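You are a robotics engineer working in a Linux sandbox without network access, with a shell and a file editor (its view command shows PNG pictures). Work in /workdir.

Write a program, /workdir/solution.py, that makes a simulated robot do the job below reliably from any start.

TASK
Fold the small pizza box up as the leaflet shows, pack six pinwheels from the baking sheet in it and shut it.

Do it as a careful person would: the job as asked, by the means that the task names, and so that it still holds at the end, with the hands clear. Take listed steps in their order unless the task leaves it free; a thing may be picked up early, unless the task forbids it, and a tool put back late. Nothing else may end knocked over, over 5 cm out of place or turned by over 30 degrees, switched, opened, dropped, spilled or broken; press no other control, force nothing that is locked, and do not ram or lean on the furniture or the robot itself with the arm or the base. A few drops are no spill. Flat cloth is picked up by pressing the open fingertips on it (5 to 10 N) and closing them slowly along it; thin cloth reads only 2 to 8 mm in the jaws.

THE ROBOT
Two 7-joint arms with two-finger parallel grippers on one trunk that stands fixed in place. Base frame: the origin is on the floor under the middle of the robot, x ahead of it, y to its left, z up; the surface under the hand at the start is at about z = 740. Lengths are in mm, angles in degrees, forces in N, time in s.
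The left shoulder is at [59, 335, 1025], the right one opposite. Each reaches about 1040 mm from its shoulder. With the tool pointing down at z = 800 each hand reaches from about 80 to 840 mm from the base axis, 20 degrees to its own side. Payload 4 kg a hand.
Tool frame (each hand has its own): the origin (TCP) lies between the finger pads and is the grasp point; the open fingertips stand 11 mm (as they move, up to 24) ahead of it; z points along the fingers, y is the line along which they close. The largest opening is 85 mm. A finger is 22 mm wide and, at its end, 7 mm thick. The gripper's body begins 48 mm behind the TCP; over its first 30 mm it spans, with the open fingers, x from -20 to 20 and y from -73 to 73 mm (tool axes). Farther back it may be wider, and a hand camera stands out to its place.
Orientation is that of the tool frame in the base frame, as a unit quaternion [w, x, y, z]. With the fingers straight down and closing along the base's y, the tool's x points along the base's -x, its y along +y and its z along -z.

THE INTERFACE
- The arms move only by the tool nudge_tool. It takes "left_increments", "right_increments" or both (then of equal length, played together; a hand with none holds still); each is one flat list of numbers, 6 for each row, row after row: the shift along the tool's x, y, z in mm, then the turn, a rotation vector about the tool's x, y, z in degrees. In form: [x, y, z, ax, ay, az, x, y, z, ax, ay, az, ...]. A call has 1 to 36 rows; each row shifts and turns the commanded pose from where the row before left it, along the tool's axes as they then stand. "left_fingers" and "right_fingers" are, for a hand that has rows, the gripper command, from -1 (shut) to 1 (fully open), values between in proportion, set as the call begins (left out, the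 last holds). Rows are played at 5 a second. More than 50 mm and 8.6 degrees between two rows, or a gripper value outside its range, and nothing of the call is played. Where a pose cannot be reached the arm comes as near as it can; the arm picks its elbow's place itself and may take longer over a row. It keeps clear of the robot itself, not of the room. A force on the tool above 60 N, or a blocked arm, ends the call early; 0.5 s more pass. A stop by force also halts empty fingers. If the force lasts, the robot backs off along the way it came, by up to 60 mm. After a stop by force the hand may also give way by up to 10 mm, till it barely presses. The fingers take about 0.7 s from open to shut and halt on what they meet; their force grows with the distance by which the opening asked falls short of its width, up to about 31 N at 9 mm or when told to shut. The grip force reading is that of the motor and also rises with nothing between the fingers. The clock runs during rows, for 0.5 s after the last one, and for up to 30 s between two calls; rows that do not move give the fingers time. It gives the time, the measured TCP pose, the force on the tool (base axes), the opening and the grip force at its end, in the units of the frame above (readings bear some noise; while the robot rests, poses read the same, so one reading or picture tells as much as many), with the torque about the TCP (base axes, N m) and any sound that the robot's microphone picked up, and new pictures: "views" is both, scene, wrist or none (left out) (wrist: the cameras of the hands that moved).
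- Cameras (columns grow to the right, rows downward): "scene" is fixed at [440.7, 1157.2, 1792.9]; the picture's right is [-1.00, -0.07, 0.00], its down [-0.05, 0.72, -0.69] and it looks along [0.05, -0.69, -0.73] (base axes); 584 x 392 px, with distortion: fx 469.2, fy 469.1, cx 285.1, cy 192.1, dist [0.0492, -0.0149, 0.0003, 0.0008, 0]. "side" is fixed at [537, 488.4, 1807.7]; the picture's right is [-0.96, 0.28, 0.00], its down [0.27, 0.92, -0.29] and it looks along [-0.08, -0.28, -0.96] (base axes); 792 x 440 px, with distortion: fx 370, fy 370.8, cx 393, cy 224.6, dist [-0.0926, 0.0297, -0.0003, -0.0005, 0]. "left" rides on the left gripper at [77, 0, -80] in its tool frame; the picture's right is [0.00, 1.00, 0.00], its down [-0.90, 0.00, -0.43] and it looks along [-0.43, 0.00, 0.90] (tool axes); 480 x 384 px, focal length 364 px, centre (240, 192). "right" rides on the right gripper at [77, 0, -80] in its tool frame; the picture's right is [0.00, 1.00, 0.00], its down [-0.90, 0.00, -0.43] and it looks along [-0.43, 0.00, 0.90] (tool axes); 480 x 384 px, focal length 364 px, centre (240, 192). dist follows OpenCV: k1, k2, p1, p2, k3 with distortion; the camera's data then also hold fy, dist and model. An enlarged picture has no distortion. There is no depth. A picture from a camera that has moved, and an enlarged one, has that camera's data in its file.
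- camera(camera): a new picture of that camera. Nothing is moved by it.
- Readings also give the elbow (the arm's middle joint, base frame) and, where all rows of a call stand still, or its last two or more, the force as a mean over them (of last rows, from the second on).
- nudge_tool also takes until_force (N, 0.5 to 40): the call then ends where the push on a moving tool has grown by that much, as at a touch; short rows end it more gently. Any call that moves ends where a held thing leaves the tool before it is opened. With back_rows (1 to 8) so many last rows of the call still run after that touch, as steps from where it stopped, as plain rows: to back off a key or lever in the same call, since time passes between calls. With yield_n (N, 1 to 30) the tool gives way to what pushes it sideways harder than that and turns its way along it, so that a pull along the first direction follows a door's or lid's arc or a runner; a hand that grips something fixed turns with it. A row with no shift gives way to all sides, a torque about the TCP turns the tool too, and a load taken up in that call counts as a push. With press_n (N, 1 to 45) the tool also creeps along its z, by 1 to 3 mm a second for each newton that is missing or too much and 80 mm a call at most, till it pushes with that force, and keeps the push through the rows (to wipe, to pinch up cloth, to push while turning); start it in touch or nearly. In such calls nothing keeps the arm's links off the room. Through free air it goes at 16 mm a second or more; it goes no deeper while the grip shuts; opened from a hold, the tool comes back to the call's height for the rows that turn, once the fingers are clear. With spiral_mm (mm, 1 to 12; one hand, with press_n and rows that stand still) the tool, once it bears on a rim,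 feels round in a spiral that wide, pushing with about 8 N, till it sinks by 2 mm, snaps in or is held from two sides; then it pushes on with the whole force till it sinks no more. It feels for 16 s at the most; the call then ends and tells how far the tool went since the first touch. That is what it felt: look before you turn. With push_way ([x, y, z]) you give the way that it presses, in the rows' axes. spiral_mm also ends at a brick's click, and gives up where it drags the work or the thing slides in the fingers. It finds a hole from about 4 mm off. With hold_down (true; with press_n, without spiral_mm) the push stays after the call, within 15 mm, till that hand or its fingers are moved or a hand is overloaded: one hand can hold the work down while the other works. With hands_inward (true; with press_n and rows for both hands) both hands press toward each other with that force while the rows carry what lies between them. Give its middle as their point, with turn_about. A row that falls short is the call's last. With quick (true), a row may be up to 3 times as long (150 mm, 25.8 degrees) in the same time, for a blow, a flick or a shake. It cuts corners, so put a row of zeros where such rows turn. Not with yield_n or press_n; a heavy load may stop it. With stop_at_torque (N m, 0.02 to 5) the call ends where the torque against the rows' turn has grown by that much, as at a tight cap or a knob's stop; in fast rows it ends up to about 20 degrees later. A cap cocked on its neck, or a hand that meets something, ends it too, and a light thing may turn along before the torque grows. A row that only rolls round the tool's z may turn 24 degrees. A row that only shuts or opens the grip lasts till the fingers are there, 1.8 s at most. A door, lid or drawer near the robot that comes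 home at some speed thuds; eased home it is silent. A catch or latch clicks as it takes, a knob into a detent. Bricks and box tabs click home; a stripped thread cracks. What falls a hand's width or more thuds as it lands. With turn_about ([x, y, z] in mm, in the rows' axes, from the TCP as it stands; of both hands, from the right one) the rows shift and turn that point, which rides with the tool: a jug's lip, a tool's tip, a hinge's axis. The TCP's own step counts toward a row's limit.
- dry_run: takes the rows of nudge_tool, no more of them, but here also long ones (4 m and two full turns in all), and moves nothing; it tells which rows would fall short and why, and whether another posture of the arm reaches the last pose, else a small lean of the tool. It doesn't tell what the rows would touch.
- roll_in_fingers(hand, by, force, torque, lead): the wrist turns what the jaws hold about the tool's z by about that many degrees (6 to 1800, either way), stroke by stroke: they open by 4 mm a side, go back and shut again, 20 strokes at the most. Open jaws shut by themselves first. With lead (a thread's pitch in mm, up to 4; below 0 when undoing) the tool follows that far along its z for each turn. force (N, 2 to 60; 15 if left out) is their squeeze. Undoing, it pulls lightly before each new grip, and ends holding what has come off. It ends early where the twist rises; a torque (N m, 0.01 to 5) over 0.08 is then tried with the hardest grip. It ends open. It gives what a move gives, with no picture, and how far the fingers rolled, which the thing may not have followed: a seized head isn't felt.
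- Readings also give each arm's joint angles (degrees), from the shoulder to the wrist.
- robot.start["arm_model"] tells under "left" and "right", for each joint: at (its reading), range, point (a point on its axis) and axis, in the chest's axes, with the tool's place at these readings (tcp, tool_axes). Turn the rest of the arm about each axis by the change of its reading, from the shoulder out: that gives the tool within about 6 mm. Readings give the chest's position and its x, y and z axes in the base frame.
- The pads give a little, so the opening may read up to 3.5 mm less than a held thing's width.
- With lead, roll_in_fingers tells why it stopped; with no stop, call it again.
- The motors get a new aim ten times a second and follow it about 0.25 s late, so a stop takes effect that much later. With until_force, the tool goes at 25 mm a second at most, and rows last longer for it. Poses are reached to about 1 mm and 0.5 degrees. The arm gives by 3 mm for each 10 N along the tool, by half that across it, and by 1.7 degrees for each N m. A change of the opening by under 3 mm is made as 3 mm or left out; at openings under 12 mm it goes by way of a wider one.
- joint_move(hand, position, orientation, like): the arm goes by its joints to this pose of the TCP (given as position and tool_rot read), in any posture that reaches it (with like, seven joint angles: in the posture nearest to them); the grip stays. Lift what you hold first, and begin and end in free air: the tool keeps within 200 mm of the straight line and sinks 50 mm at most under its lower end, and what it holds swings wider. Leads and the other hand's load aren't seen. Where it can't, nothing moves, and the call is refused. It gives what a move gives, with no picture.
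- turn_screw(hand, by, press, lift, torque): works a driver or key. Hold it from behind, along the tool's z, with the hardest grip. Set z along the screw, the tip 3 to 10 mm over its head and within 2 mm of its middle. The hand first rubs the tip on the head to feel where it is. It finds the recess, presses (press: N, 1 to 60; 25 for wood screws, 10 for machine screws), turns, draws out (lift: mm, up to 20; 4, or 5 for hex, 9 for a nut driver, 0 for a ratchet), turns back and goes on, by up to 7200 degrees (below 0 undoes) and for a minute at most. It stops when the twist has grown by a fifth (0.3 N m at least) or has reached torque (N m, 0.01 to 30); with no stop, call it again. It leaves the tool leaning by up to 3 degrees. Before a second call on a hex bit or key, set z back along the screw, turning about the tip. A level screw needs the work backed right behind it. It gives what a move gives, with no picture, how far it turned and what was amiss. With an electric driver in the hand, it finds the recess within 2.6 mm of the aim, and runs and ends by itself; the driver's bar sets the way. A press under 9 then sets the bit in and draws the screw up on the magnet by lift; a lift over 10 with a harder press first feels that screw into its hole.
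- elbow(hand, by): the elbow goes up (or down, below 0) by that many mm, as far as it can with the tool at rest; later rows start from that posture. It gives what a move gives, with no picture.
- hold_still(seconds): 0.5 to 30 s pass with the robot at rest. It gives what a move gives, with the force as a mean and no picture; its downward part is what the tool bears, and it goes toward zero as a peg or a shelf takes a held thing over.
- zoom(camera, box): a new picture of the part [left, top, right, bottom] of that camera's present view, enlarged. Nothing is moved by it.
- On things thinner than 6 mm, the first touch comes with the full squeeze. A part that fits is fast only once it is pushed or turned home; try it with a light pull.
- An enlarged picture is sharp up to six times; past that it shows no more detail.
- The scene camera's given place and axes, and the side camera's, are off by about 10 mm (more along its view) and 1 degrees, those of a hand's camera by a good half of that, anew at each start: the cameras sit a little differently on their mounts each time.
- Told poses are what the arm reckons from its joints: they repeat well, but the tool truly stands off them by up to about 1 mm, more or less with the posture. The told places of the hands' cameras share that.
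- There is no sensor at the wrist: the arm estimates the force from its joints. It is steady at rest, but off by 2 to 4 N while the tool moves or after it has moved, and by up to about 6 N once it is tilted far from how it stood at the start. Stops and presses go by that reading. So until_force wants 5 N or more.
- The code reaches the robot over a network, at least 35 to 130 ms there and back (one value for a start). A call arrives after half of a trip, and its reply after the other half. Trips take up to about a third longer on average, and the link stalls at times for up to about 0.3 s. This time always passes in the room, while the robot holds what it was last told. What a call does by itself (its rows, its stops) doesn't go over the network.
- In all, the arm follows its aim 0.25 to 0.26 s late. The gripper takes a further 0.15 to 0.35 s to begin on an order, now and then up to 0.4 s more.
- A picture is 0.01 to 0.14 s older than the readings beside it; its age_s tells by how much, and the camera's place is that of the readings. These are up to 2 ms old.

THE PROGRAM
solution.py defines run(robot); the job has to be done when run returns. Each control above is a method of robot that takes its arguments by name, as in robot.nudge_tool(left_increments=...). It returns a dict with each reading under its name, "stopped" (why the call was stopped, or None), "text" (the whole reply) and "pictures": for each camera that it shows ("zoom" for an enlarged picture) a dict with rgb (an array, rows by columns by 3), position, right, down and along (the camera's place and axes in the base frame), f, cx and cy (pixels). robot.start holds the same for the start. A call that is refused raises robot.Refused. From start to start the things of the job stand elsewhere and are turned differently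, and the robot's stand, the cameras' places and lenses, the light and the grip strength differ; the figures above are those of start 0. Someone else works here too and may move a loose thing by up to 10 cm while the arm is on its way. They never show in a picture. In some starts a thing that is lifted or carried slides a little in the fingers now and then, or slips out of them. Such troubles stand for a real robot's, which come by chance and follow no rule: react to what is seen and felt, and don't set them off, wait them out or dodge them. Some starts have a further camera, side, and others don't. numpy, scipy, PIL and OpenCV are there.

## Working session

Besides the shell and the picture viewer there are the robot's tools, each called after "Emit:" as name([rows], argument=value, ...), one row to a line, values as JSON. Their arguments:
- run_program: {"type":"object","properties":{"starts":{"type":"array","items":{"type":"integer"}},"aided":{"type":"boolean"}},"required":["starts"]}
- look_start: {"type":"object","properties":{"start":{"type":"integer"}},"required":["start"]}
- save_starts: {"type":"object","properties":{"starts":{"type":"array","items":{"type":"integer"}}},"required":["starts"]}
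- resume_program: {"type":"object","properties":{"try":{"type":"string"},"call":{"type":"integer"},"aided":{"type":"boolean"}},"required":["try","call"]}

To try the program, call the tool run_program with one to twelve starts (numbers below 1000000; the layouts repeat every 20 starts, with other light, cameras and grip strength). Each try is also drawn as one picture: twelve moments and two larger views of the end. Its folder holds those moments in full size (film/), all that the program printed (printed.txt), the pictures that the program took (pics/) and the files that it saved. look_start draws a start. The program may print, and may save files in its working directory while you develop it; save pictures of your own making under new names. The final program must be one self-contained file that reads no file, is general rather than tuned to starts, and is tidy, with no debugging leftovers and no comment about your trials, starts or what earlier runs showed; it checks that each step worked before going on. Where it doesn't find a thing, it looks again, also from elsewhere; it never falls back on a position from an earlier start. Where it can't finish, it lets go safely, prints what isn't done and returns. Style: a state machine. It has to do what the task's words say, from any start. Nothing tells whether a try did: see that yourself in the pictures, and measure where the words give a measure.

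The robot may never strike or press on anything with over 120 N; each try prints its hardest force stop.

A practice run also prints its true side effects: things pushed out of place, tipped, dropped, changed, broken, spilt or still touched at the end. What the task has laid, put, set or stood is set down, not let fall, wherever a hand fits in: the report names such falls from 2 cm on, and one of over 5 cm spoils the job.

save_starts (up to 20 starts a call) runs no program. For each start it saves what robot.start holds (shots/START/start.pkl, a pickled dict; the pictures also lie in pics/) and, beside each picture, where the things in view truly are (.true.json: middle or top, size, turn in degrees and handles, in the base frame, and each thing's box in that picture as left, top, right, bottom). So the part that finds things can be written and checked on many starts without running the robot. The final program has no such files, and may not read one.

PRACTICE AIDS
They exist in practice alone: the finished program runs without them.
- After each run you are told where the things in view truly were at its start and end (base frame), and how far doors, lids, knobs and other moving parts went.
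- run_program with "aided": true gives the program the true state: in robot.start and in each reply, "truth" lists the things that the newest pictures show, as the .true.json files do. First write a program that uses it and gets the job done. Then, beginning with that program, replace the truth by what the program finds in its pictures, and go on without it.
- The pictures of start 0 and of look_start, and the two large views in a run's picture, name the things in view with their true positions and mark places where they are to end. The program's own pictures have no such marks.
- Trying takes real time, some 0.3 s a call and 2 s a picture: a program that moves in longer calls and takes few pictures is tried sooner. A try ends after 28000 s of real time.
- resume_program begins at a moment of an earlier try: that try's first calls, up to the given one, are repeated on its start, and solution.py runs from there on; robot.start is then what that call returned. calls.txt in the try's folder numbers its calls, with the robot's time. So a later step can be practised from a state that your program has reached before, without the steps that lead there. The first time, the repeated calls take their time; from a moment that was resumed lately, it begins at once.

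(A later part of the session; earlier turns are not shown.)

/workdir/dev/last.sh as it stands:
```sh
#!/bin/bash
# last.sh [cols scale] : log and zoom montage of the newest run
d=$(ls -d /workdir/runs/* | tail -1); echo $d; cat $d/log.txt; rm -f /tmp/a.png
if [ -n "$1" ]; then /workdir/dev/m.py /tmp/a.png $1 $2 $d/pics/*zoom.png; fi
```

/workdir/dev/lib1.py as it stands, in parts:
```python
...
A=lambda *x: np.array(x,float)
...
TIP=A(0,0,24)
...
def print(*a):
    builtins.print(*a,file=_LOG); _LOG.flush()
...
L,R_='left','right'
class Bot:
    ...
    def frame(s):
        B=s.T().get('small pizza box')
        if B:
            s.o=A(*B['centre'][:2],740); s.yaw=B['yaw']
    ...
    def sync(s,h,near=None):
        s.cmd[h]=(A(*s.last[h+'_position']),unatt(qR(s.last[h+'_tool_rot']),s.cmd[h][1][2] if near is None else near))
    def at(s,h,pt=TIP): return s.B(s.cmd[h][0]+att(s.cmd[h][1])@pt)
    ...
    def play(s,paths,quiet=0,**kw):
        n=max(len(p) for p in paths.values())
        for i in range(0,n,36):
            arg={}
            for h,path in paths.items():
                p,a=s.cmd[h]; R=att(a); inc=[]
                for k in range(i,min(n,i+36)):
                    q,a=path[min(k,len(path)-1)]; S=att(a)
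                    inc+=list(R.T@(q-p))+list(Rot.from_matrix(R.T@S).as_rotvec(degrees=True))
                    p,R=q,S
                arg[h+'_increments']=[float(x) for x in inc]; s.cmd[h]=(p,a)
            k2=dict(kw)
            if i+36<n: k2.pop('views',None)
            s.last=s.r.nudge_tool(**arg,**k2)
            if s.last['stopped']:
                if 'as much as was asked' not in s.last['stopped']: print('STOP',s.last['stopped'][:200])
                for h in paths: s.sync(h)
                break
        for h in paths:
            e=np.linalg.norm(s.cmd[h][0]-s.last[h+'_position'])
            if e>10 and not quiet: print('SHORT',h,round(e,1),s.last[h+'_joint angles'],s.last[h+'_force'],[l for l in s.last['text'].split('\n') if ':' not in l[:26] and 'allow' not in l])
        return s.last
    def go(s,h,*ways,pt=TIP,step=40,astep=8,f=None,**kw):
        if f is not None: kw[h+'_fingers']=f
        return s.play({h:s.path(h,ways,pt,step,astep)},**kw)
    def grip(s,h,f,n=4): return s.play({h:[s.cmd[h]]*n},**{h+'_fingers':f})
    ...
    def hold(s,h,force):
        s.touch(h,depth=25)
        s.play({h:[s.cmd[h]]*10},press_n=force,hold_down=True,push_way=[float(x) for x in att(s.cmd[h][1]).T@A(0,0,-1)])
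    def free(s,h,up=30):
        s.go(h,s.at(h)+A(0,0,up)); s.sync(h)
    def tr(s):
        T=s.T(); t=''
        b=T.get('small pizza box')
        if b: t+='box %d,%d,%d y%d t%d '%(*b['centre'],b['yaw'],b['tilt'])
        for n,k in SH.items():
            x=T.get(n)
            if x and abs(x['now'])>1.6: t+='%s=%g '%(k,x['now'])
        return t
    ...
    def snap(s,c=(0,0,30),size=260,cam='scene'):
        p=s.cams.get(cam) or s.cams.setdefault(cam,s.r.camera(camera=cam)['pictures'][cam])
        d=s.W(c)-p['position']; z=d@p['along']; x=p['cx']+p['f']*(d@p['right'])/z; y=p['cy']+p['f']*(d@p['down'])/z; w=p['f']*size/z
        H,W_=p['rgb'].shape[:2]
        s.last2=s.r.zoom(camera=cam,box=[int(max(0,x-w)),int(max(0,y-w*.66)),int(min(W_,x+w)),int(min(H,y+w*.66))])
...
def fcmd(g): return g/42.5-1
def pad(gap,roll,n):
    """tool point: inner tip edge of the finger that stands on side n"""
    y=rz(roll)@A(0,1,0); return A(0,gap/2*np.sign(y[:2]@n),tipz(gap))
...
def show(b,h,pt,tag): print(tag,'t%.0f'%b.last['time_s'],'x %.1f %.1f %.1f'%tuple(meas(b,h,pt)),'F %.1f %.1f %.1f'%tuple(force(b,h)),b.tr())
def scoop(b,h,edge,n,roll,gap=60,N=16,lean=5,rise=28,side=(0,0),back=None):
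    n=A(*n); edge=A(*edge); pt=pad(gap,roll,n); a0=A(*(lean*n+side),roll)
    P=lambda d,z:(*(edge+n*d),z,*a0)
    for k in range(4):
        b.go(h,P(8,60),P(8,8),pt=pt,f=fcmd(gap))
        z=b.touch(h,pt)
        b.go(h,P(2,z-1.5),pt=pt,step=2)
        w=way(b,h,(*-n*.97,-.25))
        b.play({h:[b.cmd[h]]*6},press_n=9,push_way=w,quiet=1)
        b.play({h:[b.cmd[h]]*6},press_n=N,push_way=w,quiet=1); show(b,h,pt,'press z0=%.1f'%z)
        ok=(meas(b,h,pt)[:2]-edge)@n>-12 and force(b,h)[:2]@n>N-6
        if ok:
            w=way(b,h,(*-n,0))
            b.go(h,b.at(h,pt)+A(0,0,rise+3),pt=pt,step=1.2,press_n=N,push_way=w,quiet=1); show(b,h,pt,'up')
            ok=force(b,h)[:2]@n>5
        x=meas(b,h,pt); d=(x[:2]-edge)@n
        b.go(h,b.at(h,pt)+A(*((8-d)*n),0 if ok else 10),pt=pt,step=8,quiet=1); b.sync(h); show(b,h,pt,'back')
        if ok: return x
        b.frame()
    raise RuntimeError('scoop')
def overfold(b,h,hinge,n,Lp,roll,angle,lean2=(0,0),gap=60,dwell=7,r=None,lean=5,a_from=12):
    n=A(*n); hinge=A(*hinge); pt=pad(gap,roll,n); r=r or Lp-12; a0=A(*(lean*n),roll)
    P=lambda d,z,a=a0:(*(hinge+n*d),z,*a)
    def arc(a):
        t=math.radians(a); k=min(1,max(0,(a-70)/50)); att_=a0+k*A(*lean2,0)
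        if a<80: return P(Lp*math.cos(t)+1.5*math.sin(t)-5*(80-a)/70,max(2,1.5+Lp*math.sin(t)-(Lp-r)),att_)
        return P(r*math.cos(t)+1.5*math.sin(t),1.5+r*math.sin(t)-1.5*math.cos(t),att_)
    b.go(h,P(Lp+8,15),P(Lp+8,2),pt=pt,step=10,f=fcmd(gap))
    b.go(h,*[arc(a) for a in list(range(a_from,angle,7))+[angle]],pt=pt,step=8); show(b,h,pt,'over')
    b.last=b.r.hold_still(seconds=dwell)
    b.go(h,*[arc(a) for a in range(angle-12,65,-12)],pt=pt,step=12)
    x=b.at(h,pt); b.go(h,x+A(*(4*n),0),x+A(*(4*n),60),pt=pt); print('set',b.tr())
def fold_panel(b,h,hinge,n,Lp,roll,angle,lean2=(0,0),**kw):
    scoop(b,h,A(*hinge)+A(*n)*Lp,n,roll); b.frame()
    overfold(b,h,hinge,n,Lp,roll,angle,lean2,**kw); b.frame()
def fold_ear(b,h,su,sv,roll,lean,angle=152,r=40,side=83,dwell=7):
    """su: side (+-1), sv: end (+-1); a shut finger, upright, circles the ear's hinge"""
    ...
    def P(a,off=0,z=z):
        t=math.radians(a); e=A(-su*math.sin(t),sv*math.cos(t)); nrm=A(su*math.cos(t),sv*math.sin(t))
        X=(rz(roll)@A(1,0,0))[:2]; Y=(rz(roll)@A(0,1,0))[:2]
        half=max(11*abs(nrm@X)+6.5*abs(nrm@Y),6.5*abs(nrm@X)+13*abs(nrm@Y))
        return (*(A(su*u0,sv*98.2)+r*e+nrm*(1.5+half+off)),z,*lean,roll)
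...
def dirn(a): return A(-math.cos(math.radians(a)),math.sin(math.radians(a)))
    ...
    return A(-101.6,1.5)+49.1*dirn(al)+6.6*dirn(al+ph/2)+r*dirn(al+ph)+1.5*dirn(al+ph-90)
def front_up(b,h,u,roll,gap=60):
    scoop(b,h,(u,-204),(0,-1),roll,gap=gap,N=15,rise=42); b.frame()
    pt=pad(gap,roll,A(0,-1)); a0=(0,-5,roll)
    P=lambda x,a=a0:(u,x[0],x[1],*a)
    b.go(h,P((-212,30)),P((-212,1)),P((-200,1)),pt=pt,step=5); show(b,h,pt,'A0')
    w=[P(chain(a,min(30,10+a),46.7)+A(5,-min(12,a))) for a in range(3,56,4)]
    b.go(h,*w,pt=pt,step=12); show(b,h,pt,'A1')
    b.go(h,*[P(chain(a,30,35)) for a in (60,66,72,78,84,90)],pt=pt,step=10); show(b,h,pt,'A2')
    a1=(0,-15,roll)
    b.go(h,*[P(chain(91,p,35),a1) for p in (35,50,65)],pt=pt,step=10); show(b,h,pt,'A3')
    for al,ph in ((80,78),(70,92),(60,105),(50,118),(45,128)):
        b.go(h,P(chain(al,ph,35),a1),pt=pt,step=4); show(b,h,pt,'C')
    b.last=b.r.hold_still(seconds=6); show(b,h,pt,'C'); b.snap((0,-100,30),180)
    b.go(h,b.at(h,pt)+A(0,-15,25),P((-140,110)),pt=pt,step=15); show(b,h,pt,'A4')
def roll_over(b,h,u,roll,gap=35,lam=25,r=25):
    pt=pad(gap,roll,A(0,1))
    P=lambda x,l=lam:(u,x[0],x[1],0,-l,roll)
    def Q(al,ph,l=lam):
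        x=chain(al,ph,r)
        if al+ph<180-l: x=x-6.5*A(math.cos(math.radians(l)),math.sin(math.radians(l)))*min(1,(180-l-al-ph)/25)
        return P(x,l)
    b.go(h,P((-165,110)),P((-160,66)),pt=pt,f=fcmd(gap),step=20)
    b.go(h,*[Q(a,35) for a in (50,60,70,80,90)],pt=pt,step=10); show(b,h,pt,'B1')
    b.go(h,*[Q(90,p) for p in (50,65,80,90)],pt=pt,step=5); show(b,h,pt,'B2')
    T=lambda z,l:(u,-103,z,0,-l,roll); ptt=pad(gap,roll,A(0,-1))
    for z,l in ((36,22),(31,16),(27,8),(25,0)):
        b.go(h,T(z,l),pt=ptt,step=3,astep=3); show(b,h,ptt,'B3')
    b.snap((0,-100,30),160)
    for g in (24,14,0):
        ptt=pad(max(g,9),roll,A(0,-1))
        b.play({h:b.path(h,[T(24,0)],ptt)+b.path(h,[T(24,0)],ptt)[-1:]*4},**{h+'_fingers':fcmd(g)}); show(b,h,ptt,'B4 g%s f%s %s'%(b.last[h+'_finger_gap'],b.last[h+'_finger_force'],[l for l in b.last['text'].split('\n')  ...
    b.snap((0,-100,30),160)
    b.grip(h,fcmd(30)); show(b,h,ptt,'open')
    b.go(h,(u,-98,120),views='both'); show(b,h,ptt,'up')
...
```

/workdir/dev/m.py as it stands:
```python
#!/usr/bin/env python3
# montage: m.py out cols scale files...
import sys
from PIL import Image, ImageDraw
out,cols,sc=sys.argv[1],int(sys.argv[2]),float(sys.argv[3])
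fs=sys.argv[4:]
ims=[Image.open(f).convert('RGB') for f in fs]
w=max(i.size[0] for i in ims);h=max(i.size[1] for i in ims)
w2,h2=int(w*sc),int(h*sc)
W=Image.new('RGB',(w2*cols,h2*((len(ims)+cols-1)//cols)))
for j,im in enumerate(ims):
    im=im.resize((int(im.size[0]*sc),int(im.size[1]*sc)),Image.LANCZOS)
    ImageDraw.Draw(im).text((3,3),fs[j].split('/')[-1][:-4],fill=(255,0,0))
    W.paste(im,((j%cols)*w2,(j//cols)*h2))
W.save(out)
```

Emit:
resume_program(try="runs/016_start7", call=42, aided=true)

```text
start 7: the program ran to its end; ended at 202 s after 36 calls; force stops 0; side effects: pizzabox is still touched; picture: runs/023_start7/film.png
truly, at the start (base frame, mm): small pizza box middle [453.0, 176.0, 741.0], turned 0.0 degrees; pinwheel middle [374.0, -187.0, 755.0], turned 144.0 degrees; small pizza box inside top [453.0, 178.0, 743.0], turned 0.0 degrees; pinwheel middle [408.0, -294.0, 755.0], turned 133.0 degrees; pinwheel middle [480.0, -151.0, 755.0], turned -162.0 degrees; pinwheel middle [444.0, -222.0, 755.0], turned -23.0 degrees; pinwheel middle [338.0, -259.0, 755.0], turned -109.0 degrees; pinwheel middle [410.0, -116.0, 755.0], turned -106.0 degrees; small pizza box right front ear middle [574.0, 48.0, 741.0], turned to -0.0 degrees (shut 90.0, open 0.0); small pizza box right side middle [575.0, 176.0, 741.0], turned to 0.0 degrees (shut 90.0, open 0.0); small pizza box front wall middle [453.0, 50.0, 741.0], turned to -0.0 degrees (shut 90.0, open 0.0); small pizza box wall top middle [452.0, 22.0, 741.0], turned to -0.0 degrees (shut 90.0, open 0.0); small pizza box inner wall middle [452.0, -5.0, 741.0], turned to 0.0 degrees (shut 90.0, open 0.0); pizza box leaflet middle [775.0, 113.0, 873.0], turned -94.0 degrees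; baking sheet middle [409.0, -205.0, 744.0], turned 153.0 degrees; box of yellow cornmeal middle [835.0, -330.0, 825.0], turned -100.0 degrees
truly, at the end (base frame, mm): small pizza box middle [461.0, 179.0, 741.0], turned 0.0 degrees; small pizza box inside top [461.0, 181.0, 743.0], turned 0.0 degrees; pinwheel middle [408.0, -294.0, 755.0], turned 133.0 degrees; pinwheel middle [480.0, -151.0, 755.0], turned -162.0 degrees; pinwheel middle [444.0, -222.0, 755.0], turned -23.0 degrees; pinwheel middle [338.0, -259.0, 755.0], turned -109.0 degrees; pinwheel middle [410.0, -116.0, 755.0], turned -106.0 degrees; small pizza box right side middle [562.0, 180.0, 766.0], turned to 78.9 degrees (shut 90.0, open 0.0); small pizza box inner wall middle [462.0, 51.0, 812.0], turned to 5.6 degrees (shut 90.0, open 0.0); small pizza box wall top middle [462.0, 49.0, 785.0], turned to 35.2 degrees (shut 90.0, open 0.0); small pizza box back wall middle [460.0, 305.0, 741.0], turned to 0.0 degrees (shut 90.0, open 0.0); small pizza box right back ear middle [562.0, 305.0, 765.0], turned to -1.4 degrees (shut 90.0, open 0.0); small pizza box front wall middle [462.0, 63.0, 762.0], turned to 54.8 degrees (shut 90.0, open 0.0); small pizza box left front ear middle [389.0, 79.0, 771.0], turned to 88.7 degrees (shut 90.0, open 0.0); small pizza box right front ear middle [534.0, 80.0, 771.0], turned to 86.7 degrees (shut 90.0, open 0.0); small pizza box left side middle [360.0, 178.0, 766.0], turned to 78.4 degrees (shut 90.0, open 0.0)
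truly, parts that move: small pizza box right front ear turns from 90 (shut) to 0 (open) degrees: -0 at the start, -0 to 127.3 on the way, 86.7 at the end; small pizza box right side turns from 90 (shut) to 0 (open) degrees: 0 at the start, 0 to 79 on the way, 78.9 at the end; small pizza box front wall turns from 90 (shut) to 0 (open) degrees: -0 at the start, -0 to 95.9 on the way, 54.8 at the end; small pizza box wall top turns from 90 (shut) to 0 (open) degrees: -0 at the start, -0 to 65.4 on the way, 35.2 at the end; small pizza box inner wall turns from 90 (shut) to 0 (open) degrees: 0 at the start, 0 to 17 on the way, 5.6 at the end; small pizza box back wall turns from 90 (shut) to 0 (open) degrees: 0 at the start, 0 to 0 on the way, 0 at the end; small pizza box right back ear turns from 90 (shut) to 0 (open) degrees: -1.4 at the start, -1.4 to -1.4 on the way, -1.4 at the end; small pizza box left side turns from 90 (shut) to 0 (open) degrees: 75.7 at the start, 75.7 to 78.4 on the way, 78.4 at the end
```

```bash
cd /workdir && dev/last.sh 2 0.6 | sed 's/box 4[0-9,]* y0 t0//'
```

```text
/workdir/runs/023_start7
press z0=0.6 t144 x 16.0 -202.8 -0.1 F -4.0 -12.8 10.3  RS=74.9 LFE=88.6 RFE=86.6 
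up t153 x 15.8 -178.9 44.1 F -1.8 -7.6 7.0  RS=74.9 LFE=88.6 RFE=86.6 WT=41.9 IW=15.6 
back t155 x 15.7 -206.0 41.7 F -1.2 0.1 0.7  RS=74.9 LFE=88.6 RFE=86.6 WT=16.5 IW=2.3 
A0 t158 x 15.1 -200.1 0.9 F -0.8 -0.7 1.1  RS=74.9 LFE=88.6 RFE=86.6 WT=16.5 IW=2.3 
A1 t161 x 15.0 -132.7 83.1 F -3.4 -1.2 1.3  RS=74.9 LFE=88.6 RFE=86.6 FW=49.2 WT=33.7 IW=10.4 
A2 t163 x 15.2 -84.0 89.0 F -1.6 -0.5 1.6  RS=74.9 LFE=88.6 RFE=87.1 FW=82.2 WT=31.6 IW=9.5 
A3 t165 x 15.2 -66.1 74.2 F -2.5 -1.5 3.9  RS=75.8 LFE=105.5 RFE=105.2 FW=93.8 WT=39.6 IW=12.6 
C t166 x 15.2 -74.3 72.4 F -2.8 -0.9 3.6  RS=75.8 LFE=103.1 RFE=102.9 FW=93.3 WT=36.8 IW=11.3 
C t167 x 15.5 -82.2 68.1 F -2.9 0.9 3.0  RS=75.8 LFE=101.7 RFE=101.6 FW=93 WT=34.7 IW=10.3 
C t168 x 14.8 -89.4 62.8 F -1.9 0.2 4.0  RS=75.8 LFE=100.2 RFE=100.1 FW=92.7 WT=32.3 IW=9.1 
C t170 x 15.3 -96.6 56.7 F -1.7 1.3 4.4  RS=75.8 LFE=98.9 RFE=98.9 FW=92.4 WT=30.1 IW=8.1 
C t171 x 15.3 -99.9 51.1 F -1.5 -0.2 3.4  RS=75.8 LFE=99 RFE=98.9 FW=92.4 WT=29.3 IW=7.5 
C t177 x 15.2 -100.0 50.8 F -1.4 -0.2 3.4  RS=75.8 LFE=99 RFE=98.9 FW=92.4 WT=29.2 IW=7.5 
A4 t179 x 15.4 -140.0 110.7 F -2.1 1.0 -0.9  RS=75.8 LFE=88.7 RFE=86.6 FW=52.2 WT=18.4 IW=3.7 
B1 t184 x 0.3 -92.9 75.9 F -2.8 -1.8 -0.4  RS=75.8 LFE=95.4 RFE=95.4 FW=91.6 WT=21.6 IW=4.3 
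B2 t186 x 0.0 -70.8 62.5 F -5.1 -2.7 9.5  RS=75.3 LFE=116.2 RFE=117.5 FW=95.7 WT=49.9 IW=13 
SHORT right 11.6 [8.0, 54.9, -50.0, 93.8, 39.3, 33.5, 112.0] [-4.1, -1.8, 16.0] []
B3 t187 x 0.2 -98.5 46.7 F -4.1 -1.8 16.0  RS=75.9 LFE=118.1 RFE=118.9 FW=95.7 WT=52.2 IW=14.5 
SHORT right 17.0 [13.2, 54.5, -47.8, 88.5, 38.7, 41.5, 110.5] [-7.4, -3.1, 23.6] []
B3 t189 x 0.1 -97.7 47.1 F -7.4 -3.1 23.6  RS=76.9 LFE=119.6 RFE=120.4 FW=95.3 WT=54.3 IW=16.3 
B3 t191 x 2.4 -103.1 33.5 F -1.3 -2.9 11.9  RS=77.6 LFE=120.9 RFE=125.2 FW=95.6 WT=53 IW=9.3 
B3 t192 x 2.3 -103.7 34.3 F -1.6 -7.7 16.3  RS=77.4 LFE=121.5 RFE=127.3 FW=95.9 WT=53.4 IW=17 
B4 g36.8 f18.8 [] t194 x 2.3 -101.6 33.2 F -2.0 -1.6 13.0  RS=78 LFE=118.2 RFE=117.1 FW=91.1 WT=60.8 IW=16.2 
B4 g35.9 f15.0 [] t195 x 2.2 -99.4 32.4 F -0.5 1.1 11.9  RS=78.1 LFE=115.1 RFE=114 FW=88 WT=63.9 IW=16.2 
SHORT right 10.0 [25.5, 57.4, -40.8, 75.7, 39.2, 60.0, 108.0] [-0.5, 3.4, 11.0] []
B4 g35.9 f14.8 [] t197 x 2.1 -98.0 32.6 F -0.5 3.4 11.0  RS=78.1 LFE=113.6 RFE=112.4 FW=86.3 WT=65.4 IW=16.2 
STOP stopped in row 4 (right hand): the held thing left the tool; the commanded pose is now the measured one
open t200 x 3.2 -96.9 38.4 F -3.6 -2.3 4.3  RS=79 LFE=113.2 RFE=114.2 FW=94.1 WT=56.9 IW=9.4 
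up t202 x -0.5 -102.3 117.2 F -2.0 0.1 1.7  LS=78.4 RS=78.9 LFE=88.7 RFE=86.7 FW=54.8 WT=35.2 IW=5.6 
```

```bash
cd /workdir
python3 - <<'E'
s=open('/workdir/dev/lib1.py').read()
s=s.replace("side=(0,0),back=None):","side=(0,0),out=8,high=60):").replace("b.go(h,P(8,60),P(8,8),pt=pt,f=fcmd(gap))","b.go(h,P(out,high),P(out,8),pt=pt,f=fcmd(gap))")
s=s.replace("""    b.go(h,*[arc(a) for a in range(angle-12,65,-12)],pt=pt,step=12)
    x=b.at(h,pt); b.go(h,x+A(*(4*n),0),x+A(*(4*n),60),pt=pt); print('set',b.tr())""","""    b.go(h,*[arc(a) for a in range(angle-12,int(angle*.55)-12,-12)],pt=pt,step=12)
    x=b.at(h,pt); b.go(h,x+A(*(4*n),0),x+A(*(4*n),up),pt=pt); print('set',b.tr())""").replace("lean=5,a_from=12):","lean=5,a_from=12,up=60):")
i=s.index('def front_up'); j=s.index('def roll_over')
s=s[:i]+'''def front_up(b,h,u,roll,gap=60):
    scoop(b,h,(u,-204),(0,-1),roll,gap=gap,N=15,rise=34); b.frame()
    overfold(b,h,(u,-150.7),(0,-1),53.3,roll,130,lean2=(0,-8),a_from=8); b.frame(); b.snap((0,-100,30),180)
    scoop(b,h,(u,-152.5),(0,-1),roll,gap=70,N=15,rise=30,out=28,high=80); b.frame(); b.snap((0,-100,30),180)
    overfold(b,h,(u,-101.6),(0,-1),51,roll,90,gap=70,a_from=12,up=70); b.snap((0,-100,30),180)
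'''+s[j:]
i=s.index("    b.go(h,P((-165,110))"); j=s.index("    T=lambda z,l:")
s=s[:i]+'''    b.go(h,P((-135,120)),P((-130,80)),pt=pt,f=fcmd(gap),step=20)
    for x in ((-112,70),(-98,64),(-86,58),(-78,54)):
        b.go(h,P(x),pt=pt,step=5); show(b,h,pt,'B1')
'''+s[j:]
s=s.replace("for z,l in ((36,22),(31,16),(27,8),(25,0)):","for z,l in ((34,22),(30,16),(27,8),(25,0)):")
open('/workdir/dev/lib1.py','w').write(s)
E
cat dev/lib1.py > solution.py && cat >> solution.py <<'E'
def run(robot):
    b=Bot(robot)
    b.go(R_,(0,-230,150,0,-5,0),views='both'); b.frame()
    front_up(b,R_,12,0); b.frame()
    roll_over(b,R_,0,0)
    b.snap((0,-100,30),160)
E
```

```text
(no output)
```

Emit:
resume_program(try="runs/016_start7", call=42, aided=true)

```text
start 7: the program ran to its end; ended at 228 s after 45 calls; force stops 0; side effects: pizzabox is still touched; picture: runs/024_start7/film.png
truly, at the start (base frame, mm): small pizza box middle [453.0, 176.0, 741.0], turned 0.0 degrees; pinwheel middle [374.0, -187.0, 755.0], turned 144.0 degrees; small pizza box inside top [453.0, 178.0, 743.0], turned 0.0 degrees; pinwheel middle [408.0, -294.0, 755.0], turned 133.0 degrees; pinwheel middle [480.0, -151.0, 755.0], turned -162.0 degrees; pinwheel middle [444.0, -222.0, 755.0], turned -23.0 degrees; pinwheel middle [338.0, -259.0, 755.0], turned -109.0 degrees; pinwheel middle [410.0, -116.0, 755.0], turned -106.0 degrees; small pizza box right front ear middle [574.0, 48.0, 741.0], turned to -0.0 degrees (shut 90.0, open 0.0); small pizza box right side middle [575.0, 176.0, 741.0], turned to 0.0 degrees (shut 90.0, open 0.0); small pizza box front wall middle [453.0, 50.0, 741.0], turned to -0.0 degrees (shut 90.0, open 0.0); small pizza box wall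 top middle [452.0, 22.0, 741.0], turned to -0.0 degrees (shut 90.0, open 0.0); small pizza box inner wall middle [452.0, -5.0, 741.0], turned to 0.0 degrees (shut 90.0, open 0.0); pizza box leaflet middle [775.0, 113.0, 873.0], turned -94.0 degrees; baking sheet middle [409.0, -205.0, 744.0], turned 153.0 degrees; box of yellow cornmeal middle [835.0, -330.0, 825.0], turned -100.0 degrees
truly, at the end (base frame, mm): small pizza box middle [461.0, 179.0, 741.0], turned 0.0 degrees; small pizza box inside top [461.0, 181.0, 743.0], turned 0.0 degrees; pinwheel middle [408.0, -294.0, 755.0], turned 133.0 degrees; pinwheel middle [480.0, -151.0, 755.0], turned -162.0 degrees; pinwheel middle [444.0, -222.0, 755.0], turned -23.0 degrees; pinwheel middle [338.0, -259.0, 755.0], turned -109.0 degrees; pinwheel middle [410.0, -116.0, 755.0], turned -106.0 degrees; small pizza box inner wall middle [462.0, 65.0, 806.0], turned to 5.8 degrees (shut 90.0, open 0.0); small pizza box right side middle [562.0, 180.0, 766.0], turned to 79.4 degrees (shut 90.0, open 0.0); small pizza box wall top middle [462.0, 50.0, 784.0], turned to 66.2 degrees (shut 90.0, open 0.0); small pizza box front wall middle [462.0, 63.0, 761.0], turned to 52.8 degrees (shut 90.0, open 0.0); small pizza box back wall middle [460.0, 306.0, 741.0], turned to 0.0 degrees (shut 90.0, open 0.0); small pizza box right back ear middle [562.0, 306.0, 765.0], turned to -1.4 degrees (shut 90.0, open 0.0); small pizza box left front ear middle [390.0, 80.0, 771.0], turned to 88.7 degrees (shut 90.0, open 0.0); small pizza box right front ear middle [534.0, 80.0, 771.0], turned to 86.7 degrees (shut 90.0, open 0.0); small pizza box left side middle [360.0, 179.0, 766.0], turned to 79.7 degrees (shut 90.0, open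 0.0)
truly, parts that move: small pizza box right front ear turns from 90 (shut) to 0 (open) degrees: -0 at the start, -0 to 139.3 on the way, 86.7 at the end; small pizza box right side turns from 90 (shut) to 0 (open) degrees: 0 at the start, 0 to 91.6 on the way, 79.4 at the end; small pizza box front wall turns from 90 (shut) to 0 (open) degrees: -0 at the start, -0 to 91.9 on the way, 52.8 at the end; small pizza box wall top turns from 90 (shut) to 0 (open) degrees: -0 at the start, -0 to 113 on the way, 66.2 at the end; small pizza box inner wall turns from 90 (shut) to 0 (open) degrees: 0 at the start, 0 to 16.5 on the way, 5.8 at the end; small pizza box back wall turns from 90 (shut) to 0 (open) degrees: 0 at the start, 0 to 0 on the way, 0 at the end; small pizza box right back ear turns from 90 (shut) to 0 (open) degrees: -1.4 at the start, -1.4 to -1.4 on the way, -1.4 at the end; small pizza box left side turns from 90 (shut) to 0 (open) degrees: 75.7 at the start, 75.7 to 79.7 on the way, 79.7 at the end
```

```bash
cd /workdir && dev/last.sh 3 0.5 | sed 's/box 4[0-9,]* y0 t0//'
```

```text
/workdir/runs/024_start7
press z0=0.7 t144 x 13.3 -202.7 -0.2 F -2.8 -13.1 11.5  RS=74.9 LFE=88.6 RFE=86.6 
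up t151 x 13.2 -190.8 33.8 F -2.3 -11.2 4.7  RS=74.9 LFE=88.6 RFE=86.6 WT=21.6 IW=16.5 
back t152 x 12.5 -203.4 32.9 F -1.2 1.6 0.9  RS=74.9 LFE=88.6 RFE=86.6 WT=5.3 IW=2.2 
over t158 x 12.4 -127.3 34.9 F -0.6 -2.8 2.7  RS=74.9 LFE=88.6 RFE=86.6 FW=4.8 WT=111.2 IW=14.8 
set  RS=74.9 LFE=88.6 RFE=86.6 WT=65.5 IW=5.8 
press z0=0.5 t181 x 13.3 -150.0 -0.4 F -3.2 -12.2 11.3  RS=74.9 LFE=88.6 RFE=86.6 WT=86 IW=7.5 
up t187 x 12.9 -139.7 29.0 F -2.5 -13.9 5.2  RS=74.9 LFE=88.6 RFE=86.6 FW=35.9 WT=74.7 IW=5.9 
back t188 x 12.5 -152.8 29.1 F -2.5 0.6 0.1  RS=74.9 LFE=88.6 RFE=86.6 FW=14.1 WT=65.7 IW=5.8 
over t193 x 12.1 -105.9 40.5 F -1.6 -3.3 2.6  RS=74.9 LFE=100.1 RFE=100.9 FW=85.4 WT=59.1 IW=5.3 
set  RS=74.9 LFE=88.7 RFE=86.6 FW=48.4 WT=58.9 IW=5.3 
B1 t209 x 0.0 -112.9 69.7 F -2.0 -1.9 1.1  RS=74.9 LFE=88.7 RFE=86.6 FW=50 WT=74.2 IW=5.7 
B1 t211 x -1.0 -99.2 63.6 F -3.1 -0.9 2.4  RS=74.9 LFE=88.6 RFE=86.6 FW=57.4 WT=84 IW=6.9 
B1 t212 x -1.0 -86.9 60.4 F -1.9 -1.0 7.2  RS=76.1 LFE=102 RFE=103.1 FW=68.9 WT=84.8 IW=7.1 
STOP stopped in row 2 (right hand): the held thing left the tool; the commanded pose is now the measured one
B1 t214 x -0.8 -79.5 57.6 F -2.9 -1.4 2.9  RS=79.1 LFE=114.1 RFE=115.3 FW=77.2 WT=84.4 IW=7.2 
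B3 t215 x -0.4 -102.2 38.9 F -5.3 -2.3 8.7  RS=86.3 LFE=130.8 RFE=132.3 FW=88.6 WT=83.3 IW=7.2 
SHORT right 10.5 [13.6, 54.7, -46.7, 89.1, 38.7, 40.5, 110.4] [-3.8, -2.9, 17.6] []
B3 t217 x -0.4 -100.1 40.0 F -3.8 -2.9 17.6  RS=90.1 LFE=136.5 RFE=138.1 FW=91.8 WT=83.5 IW=7.2 
SHORT right 16.7 [19.8, 55.1, -44.1, 82.4, 38.2, 50.1, 109.2] [-6.8, -6.6, 27.1] []
B3 t218 x -0.3 -99.4 43.0 F -6.8 -6.6 27.1  RS=91.1 LFE=137.3 RFE=139 FW=91.9 WT=83.8 IW=7.8 
SHORT right 21.3 [26.0, 56.8, -41.3, 74.6, 38.0, 60.2, 108.6] [-9.5, -6.8, 32.2] []
B3 t220 x -0.6 -97.5 45.1 F -9.5 -6.8 32.2  RS=91.6 LFE=137.8 RFE=139.3 FW=91.9 WT=84 IW=8.2 
SHORT right 24.9 [25.4, 56.2, -41.5, 75.5, 37.9, 59.8, 108.6] [-8.6, -4.8, 37.6] []
B4 g34.0 f32.7 [] t222 x -0.4 -95.2 47.5 F -8.6 -4.8 37.6  RS=91.6 LFE=137.7 RFE=139.3 FW=91.9 WT=83.9 IW=8.4 
SHORT right 26.3 [25.2, 56.1, -41.6, 75.8, 37.9, 59.5, 108.7] [-7.0, 2.9, 34.4] []
B4 g33.2 f30.4 [] t224 x -0.4 -90.5 47.4 F -7.0 2.9 34.4  RS=91.6 LFE=137.6 RFE=139.2 FW=91.8 WT=83.9 IW=8.4 
SHORT right 27.1 [24.9, 55.9, -41.6, 76.3, 37.8, 59.0, 108.6] [-7.4, 4.5, 35.1] []
B4 g31.5 f32.2 [] t226 x -0.2 -89.2 47.9 F -7.4 4.5 35.1  RS=91.6 LFE=137.5 RFE=139 FW=91.7 WT=83.9 IW=8.5 
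SHORT right 27.1 [25.1, 56.0, -41.5, 75.9, 37.8, 59.5, 108.6] [-7.2, 5.2, 34.6] []
open t227 x -0.2 -89.5 48.0 F -7.2 5.2 34.6  RS=91.6 LFE=137.3 RFE=138.9 FW=91.5 WT=84.1 IW=8.5 
STOP stopped in row 3 (right hand): the held thing left the tool; the commanded pose is now the measured one
up t228 x -0.2 -101.5 96.9 F -1.1 -0.4 0.3  LS=79.7 RS=79.4 LFE=88.8 RFE=86.8 FW=52.8 WT=66.2 IW=5.8 
```

View /tmp/a.png

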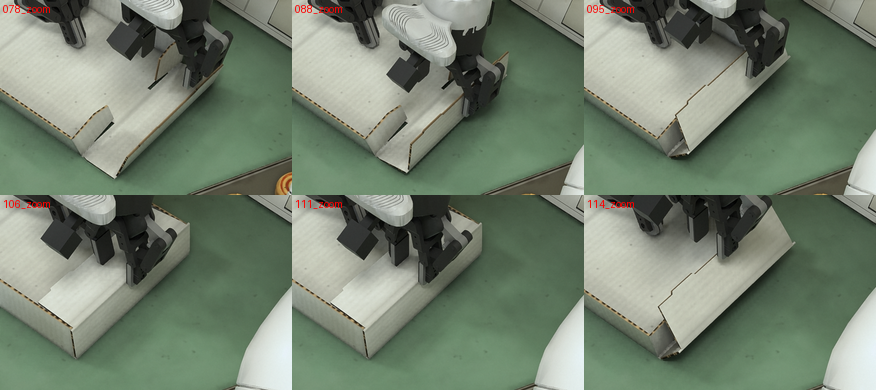

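```bash
cd /workdir
cat dev/lib1.py > solution.py && cat >> solution.py <<'E'
def run(robot):
    b=Bot(robot)
    b.go(R_,(-40,-40,150,-10,-30,-20),(-40,-40,15),f=-1); b.hold(R_,40)
    b.go(L,(120,40,220,6,0,270),views='both'); b.frame()
    fold_panel(b,L,(96.5,-10),(1,0),49.6,270,152,lean2=(8,15),dwell=10)
    b.free(R_,60); b.go(R_,(-100,-150,180,0,0,-90),quiet=1)
    b.go(L,(30,20,150,10,30,270),(30,20,15),f=-1); b.hold(L,40); b.frame()
    fold_panel(b,R_,(-96.5,0),(-1,0),49.6,-90,152,lean2=(-8,-15),dwell=10); b.frame()
    fold_ear(b,R_,-1,-1,-90,(0,-5),angle=116,side=84); b.frame()
    fold_ear(b,R_,1,-1,-90,(0,-5),angle=116,side=84)
    b.go(R_,(0,-230,150,0,-5,0),views='both'); b.frame()
    front_up(b,R_,12,0); b.frame()
    roll_over(b,R_,0,0)
    b.snap((0,-100,30),160)
E
```

```text
(no output)
```

Emit:
run_program(starts=[7], aided=true)

```text
start 7: the program ran to its end; ended at 233 s after 86 calls; force stops 0; side effects: pizzabox is still touched; picture: runs/025_start7/film.png
truly, at the start (base frame, mm): small pizza box middle [453.0, 176.0, 741.0], turned 0.0 degrees; pinwheel middle [374.0, -187.0, 755.0], turned 144.0 degrees; small pizza box inside top [453.0, 178.0, 743.0], turned 0.0 degrees; pinwheel middle [408.0, -294.0, 755.0], turned 133.0 degrees; pinwheel middle [480.0, -151.0, 755.0], turned -162.0 degrees; pinwheel middle [444.0, -222.0, 755.0], turned -23.0 degrees; pinwheel middle [338.0, -259.0, 755.0], turned -109.0 degrees; pinwheel middle [410.0, -116.0, 755.0], turned -106.0 degrees; small pizza box right front ear middle [574.0, 48.0, 741.0], turned to -0.0 degrees (shut 90.0, open 0.0); small pizza box right side middle [575.0, 176.0, 741.0], turned to 0.0 degrees (shut 90.0, open 0.0); small pizza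 box front wall middle [453.0, 50.0, 741.0], turned to -0.0 degrees (shut 90.0, open 0.0); small pizza box wall top middle [452.0, 22.0, 741.0], turned to -0.0 degrees (shut 90.0, open 0.0); small pizza box inner wall middle [452.0, -5.0, 741.0], turned to 0.0 degrees (shut 90.0, open 0.0); pizza box leaflet middle [775.0, 113.0, 873.0], turned -94.0 degrees; baking sheet middle [409.0, -205.0, 744.0], turned 153.0 degrees; box of yellow cornmeal middle [835.0, -330.0, 825.0], turned -100.0 degrees
truly, at the end (base frame, mm): small pizza box middle [461.0, 180.0, 741.0], turned 0.0 degrees; pinwheel middle [374.0, -187.0, 755.0], turned 144.0 degrees; small pizza box inside top [461.0, 181.0, 743.0], turned 0.0 degrees; pinwheel middle [408.0, -294.0, 755.0], turned 133.0 degrees; pinwheel middle [480.0, -151.0, 755.0], turned -162.0 degrees; pinwheel middle [444.0, -222.0, 755.0], turned -23.0 degrees; pinwheel middle [338.0, -259.0, 755.0], turned -109.0 degrees; pinwheel middle [410.0, -116.0, 755.0], turned -106.0 degrees; small pizza box right side middle [560.0, 180.0, 766.0], turned to 83.4 degrees (shut 90.0, open 0.0); small pizza box inner wall middle [462.0, 65.0, 807.0], turned to 2.5 degrees (shut 90.0, open 0.0); small pizza box back wall middle [460.0, 306.0, 741.0], turned to 0.0 degrees (shut 90.0, open 0.0); small pizza box wall top middle [462.0, 50.0, 784.0], turned to 66.9 degrees (shut 90.0, open 0.0); small pizza box right back ear middle [560.0, 306.0, 766.0], turned to -0.7 degrees (shut 90.0, open 0.0); small pizza box front wall middle [462.0, 63.0, 761.0], turned to 52.7 degrees (shut 90.0, open 0.0); small pizza box left front ear middle [392.0, 78.0, 769.0], turned to 83.5 degrees (shut 90.0, open 0.0); small pizza box right front ear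 middle [532.0, 78.0, 769.0], turned to 82.4 degrees (shut 90.0, open 0.0)
truly, parts that move: small pizza box right front ear turns from 90 (shut) to 0 (open) degrees: -0 at the start, -13 to 122.2 on the way, 82.4 at the end; small pizza box right side turns from 90 (shut) to 0 (open) degrees: 0 at the start, 0 to 140.8 on the way, 83.4 at the end; small pizza box front wall turns from 90 (shut) to 0 (open) degrees: -0 at the start, -0 to 92.9 on the way, 52.7 at the end; small pizza box wall top turns from 90 (shut) to 0 (open) degrees: -0 at the start, -0 to 114.3 on the way, 66.9 at the end; small pizza box inner wall turns from 90 (shut) to 0 (open) degrees: 0 at the start, -5.3 to 14.9 on the way, 2.5 at the end; small pizza box left side turns from 90 (shut) to 0 (open) degrees: 0 at the start, 0 to 143.5 on the way, 84.1 at the end; small pizza box left front ear turns from 90 (shut) to 0 (open) degrees: -0 at the start, -20.7 to 122.2 on the way, 83.5 at the end; small pizza box back wall turns from 90 (shut) to 0 (open) degrees: -0 at the start, -0 to -0 on the way, 0 at the end
```

```bash
cd /workdir && dev/last.sh 3 0.5 | sed 's/box 4[0-9,]* y0 t0//; s/[LR]BE=[-0-9.]* //g'
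```

```text
/workdir/runs/025_start7
press z0=0.8 t27 x 143.4 -8.8 0.0 F 16.8 0.3 1.3  
up t33 x 132.8 -7.4 29.6 F 11.2 0.9 -1.2  RS=37.5 
back t34 x 145.2 -9.4 25.9 F -1.8 0.2 -0.6  RS=13.2 
over t41 x 70.5 -10.7 28.2 F 5.7 -0.8 10.3  RS=137.9 RFE=-5.4 
set  RS=83.5 
SHORT right 25.0 [31.1, 43.3, -20.4, 110.8, 50.6, -1.0, 66.5] [-1.1, 1.5, 1.2] []
press z0=0.4 t76 x -142.9 0.9 -0.3 F -13.2 -3.1 12.5  RS=83.5 
up t81 x -130.6 -0.2 23.5 F -13.0 -0.1 0.4  LS=29 RS=83.4 
back t83 x -144.2 -0.0 26.2 F -1.0 0.7 1.8  LS=8.3 RS=83.4 
over t89 x -68.2 2.4 27.7 F -9.1 -2.7 10.7  LS=139.7 RS=83.4 LFE=-8.5 
set  LS=85.1 RS=83.4 LFE=-8.1 
ear over r e 0.7 -0.0 -0.0 F -2.1 0.0 0.6 g 0.0 |  LS=87.3 RS=83.4 LFE=117.4 
set  LS=84.1 RS=83.4 LFE=68.5 
ear over r e 0.4 -0.2 -2.1 F -1.2 0.0 1.9 g 0.0 |  RS=86.6 LFE=68.5 RFE=116.5 
set  LS=84.1 RS=82.7 RFE=68.4 
press z0=0.5 t149 x 13.0 -201.9 -0.1 F -3.3 -12.3 12.5  RS=82.7 LFE=68.5 RFE=68.4 
up t156 x 12.9 -191.2 33.1 F -3.9 -12.9 4.8  RS=82.7 LFE=68.4 RFE=68.4 FW=2.5 WT=20.2 IW=14.9 
back t157 x 11.7 -202.7 33.3 F -1.9 0.9 0.4  RS=82.7 LFE=68.4 RFE=68.4 WT=4.3 
over t163 x 12.8 -127.9 35.0 F -2.2 -3.6 1.9  RS=82.7 LFE=71.6 RFE=72.6 FW=5.4 WT=112.1 IW=12.2 
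set  RS=82.7 LFE=68.5 RFE=68.4 WT=66.2 IW=3.7 
press z0=0.4 t186 x 13.4 -150.0 -0.5 F -6.5 -12.5 11.3  RS=82.7 LFE=68.5 RFE=68.4 WT=88.5 IW=5.2 
up t192 x 13.3 -140.0 28.5 F -3.1 -11.2 3.9  RS=78.6 LFE=71.4 RFE=70.7 FW=35.5 WT=75.7 IW=3.7 
back t194 x 12.7 -152.2 29.1 F -1.3 -0.2 0.0  RS=78.6 LFE=68.4 RFE=68.3 FW=13.9 WT=66.4 IW=3.7 
over t199 x 11.9 -106.3 39.8 F -4.0 -4.3 3.4  RS=74.1 LFE=98 RFE=98.4 FW=84.8 WT=56.7 IW=3 
set  RS=74.1 LFE=71.9 RFE=71.4 FW=44.3 WT=58.6 IW=3 
B1 t213 x -0.1 -112.0 68.6 F -1.7 0.9 2.3  RS=74 LFE=73.1 RFE=72.6 FW=46.6 WT=81.9 IW=4.5 
B1 t215 x 0.0 -98.2 65.1 F -3.1 0.2 4.6  RS=74.4 LFE=83.8 RFE=84.1 FW=56 WT=85.6 IW=5.6 
B1 t216 x -0.0 -88.3 62.6 F -3.6 -5.9 12.7  RS=75.3 LFE=97.9 RFE=98.2 FW=65.3 WT=85.9 IW=5.9 
STOP stopped in row 2 (right hand): the held thing left the tool; the commanded pose is now the measured one
B1 t217 x -0.1 -79.0 59.6 F -2.1 -1.8 5.8  RS=79.3 LFE=110.4 RFE=111.2 FW=85.3 WT=76.3 IW=3.4 
B3 t219 x 0.0 -105.5 42.6 F -7.8 -11.9 19.6  RS=82.9 LFE=120.5 RFE=121.4 FW=92.9 WT=74.7 IW=4 
SHORT right 15.5 [12.6, 54.8, -48.6, 89.0, 40.1, 42.0, 109.3] [-8.1, -12.0, 30.9] []
B3 t220 x 0.0 -104.4 45.3 F -8.1 -12.0 30.9  RS=83.1 LFE=120.9 RFE=121.6 FW=92.9 WT=74.6 IW=4.9 
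SHORT right 21.8 [19.8, 55.4, -45.5, 81.2, 39.5, 53.0, 108.0] [-7.3, -11.2, 39.1] []
B3 t221 x 0.1 -102.0 48.6 F -7.3 -11.2 39.1  RS=83.3 LFE=121.2 RFE=121.8 FW=92.8 WT=74.7 IW=5.4 
SHORT right 26.3 [27.4, 57.7, -42.1, 71.7, 39.4, 64.8, 107.5] [-8.3, -6.4, 43.9] []
B3 t223 x -0.2 -99.0 51.1 F -8.3 -6.4 43.9  RS=83.6 LFE=121.6 RFE=122.1 FW=92.8 WT=75.7 IW=4.5 
SHORT right 26.2 [26.1, 57.1, -42.4, 73.4, 39.3, 63.8, 107.7] [-11.2, -11.8, 46.5] []
B4 g27.3 f11.2 [] t224 x -0.1 -101.4 50.2 F -11.2 -11.8 46.5  RS=83.7 LFE=121.8 RFE=121.9 FW=92.8 WT=78.8 
SHORT right 27.2 [25.8, 56.8, -42.4, 73.9, 39.3, 63.7, 107.8] [-7.4, -7.4, 45.0] []
B4 g14.7 f4.8 [] t227 x 0.2 -99.2 50.9 F -7.4 -7.4 45.0  RS=83.8 LFE=122 RFE=122 FW=92.7 WT=81.3 IW=-3.2 
SHORT right 27.9 [25.2, 56.4, -42.7, 74.8, 39.3, 62.7, 107.8] [-10.6, -7.6, 45.1] []
B4 g0.0 f14.7 [] t228 x 0.3 -98.1 51.5 F -10.6 -7.6 45.1  RS=83.9 LFE=122.2 RFE=122.1 FW=92.7 WT=83 IW=-5.3 
SHORT right 30.5 [25.1, 56.0, -42.7, 75.0, 39.2, 62.8, 107.8] [0.2, -1.3, 2.6] []
open t232 x 0.8 -98.9 54.2 F 0.2 -1.3 2.6  RS=84.9 LFE=106.5 RFE=106.6 FW=91.1 WT=75.4 IW=2.1 
up t233 x -0.4 -101.9 118.3 F -2.4 -0.5 0.2  RS=83.4 LFE=83.5 RFE=82.4 FW=52.7 WT=66.9 IW=2.5 
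```

```bash
cd /workdir
python3 - <<'E'
s=open('/workdir/dev/lib1.py').read()
s=s.replace("""                for h in paths: s.sync(h)
                break""","""                for h in paths: s.sync(h)
                if 'held thing left' in s.last['stopped']:
                    import re
                    k=i+int(re.search(r'row (\\d+)',s.last['stopped']).group(1))
                    return s.play({h:p[min(k,len(p)-1):] for h,p in paths.items()},quiet,**kw)
                break""")
i=s.index('def front_up'); j=s.index("    b.snap((0,-100,30),160)\n    for g in (24")
s=s[:i]+'''def repush(b,h,su,roll,v=-70):
    P=lambda d,z:(su*(96.5+d),v,z,0,-5,roll)
    b.go(h,P(28,100),P(28,38),P(12,38),step=10); b.last=b.r.hold_still(seconds=1); show(b,h,TIP,'repush'); b.go(h,P(28,38),P(28,100),step=15)
def front_up(b,h,u,roll,gap=60):
    scoop(b,h,(u,-204),(0,-1),roll,gap=gap,N=15,rise=36); b.frame()
    overfold(b,h,(u,-150.7),(0,-1),53.3,roll,116,lean2=(0,-8),a_from=8); b.frame()
    scoop(b,h,(u,-152.5),(0,-1),roll,gap=76,N=15,rise=32,out=34,high=80); b.frame()
def roll_over(b,h,u,roll):
    gap=76; pt=pad(gap,roll,A(0,-1))
    T=lambda v,z,l:(u,v,z,0,-l,roll)
    b.go(h,T(-162,20,10),T(-160,3,10),pt=pt,step=10,f=fcmd(gap))
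    w=[]
    for a in range(10,90,6):
        t=math.radians(a); l=min(45,10+max(0,a-20)*.7); k=min(1,a/30)
        c=A(-101.6,1.5)+50*dirn(a)+1.5*dirn(a-90)
        d=dirn(max(a,90-l))
        x=c-13*d+A(4*max(0,1-a/60),0); w.append(T(x[0],max(3,x[1]),l))
    b.go(h,*w,T(-103,37,45),pt=pt,step=8); show(b,h,pt,'FW'); b.snap((0,-100,30),160)
    for gap in (62,49,36):
        b.grip(h,fcmd(gap),3); pt=pad(gap,roll,A(0,-1)); b.go(h,T(-103,37,45),pt=pt,step=4); show(b,h,pt,'g%d'%gap)
    for z,l in ((36,37),(35,29),(31,21),(27,11),(25,0)):
        b.go(h,T(-103.5,z,l),pt=pt,step=3,astep=3); show(b,h,pt,'B3')
    T=lambda z,l:(u,-103,z,0,-l,roll)
'''+s[j:]
open('/workdir/dev/lib1.py','w').write(s)
E
cat dev/lib1.py > solution.py && cat >> solution.py <<'E'
def run(robot):
    b=Bot(robot)
    b.go(R_,(-40,-40,150,-10,-30,-20),(-40,-40,15),f=-1); b.hold(R_,40)
    b.go(L,(120,40,220,6,0,270),views='both'); b.frame()
    fold_panel(b,L,(96.5,-10),(1,0),49.6,270,152,lean2=(8,15),dwell=10)
    b.free(R_,60); b.go(R_,(-100,-150,180,0,0,-90),quiet=1)
    b.go(L,(30,20,150,10,30,270),(30,20,15),f=-1); b.hold(L,40); b.frame()
    fold_panel(b,R_,(-96.5,0),(-1,0),49.6,-90,152,lean2=(-8,-15),dwell=10); b.frame()
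    fold_ear(b,R_,-1,-1,-90,(0,-5),angle=138,side=84); b.frame(); repush(b,R_,-1,-90)
    fold_ear(b,R_,1,-1,-90,(0,-5),angle=138,side=84); repush(b,R_,1,-90)
    b.go(R_,(0,-230,150,0,-5,0),views='both'); b.frame()
    front_up(b,R_,12,0); b.frame()
    roll_over(b,R_,0,0)
    b.snap((0,-100,30),160)
E
```

```text
(no output)
```

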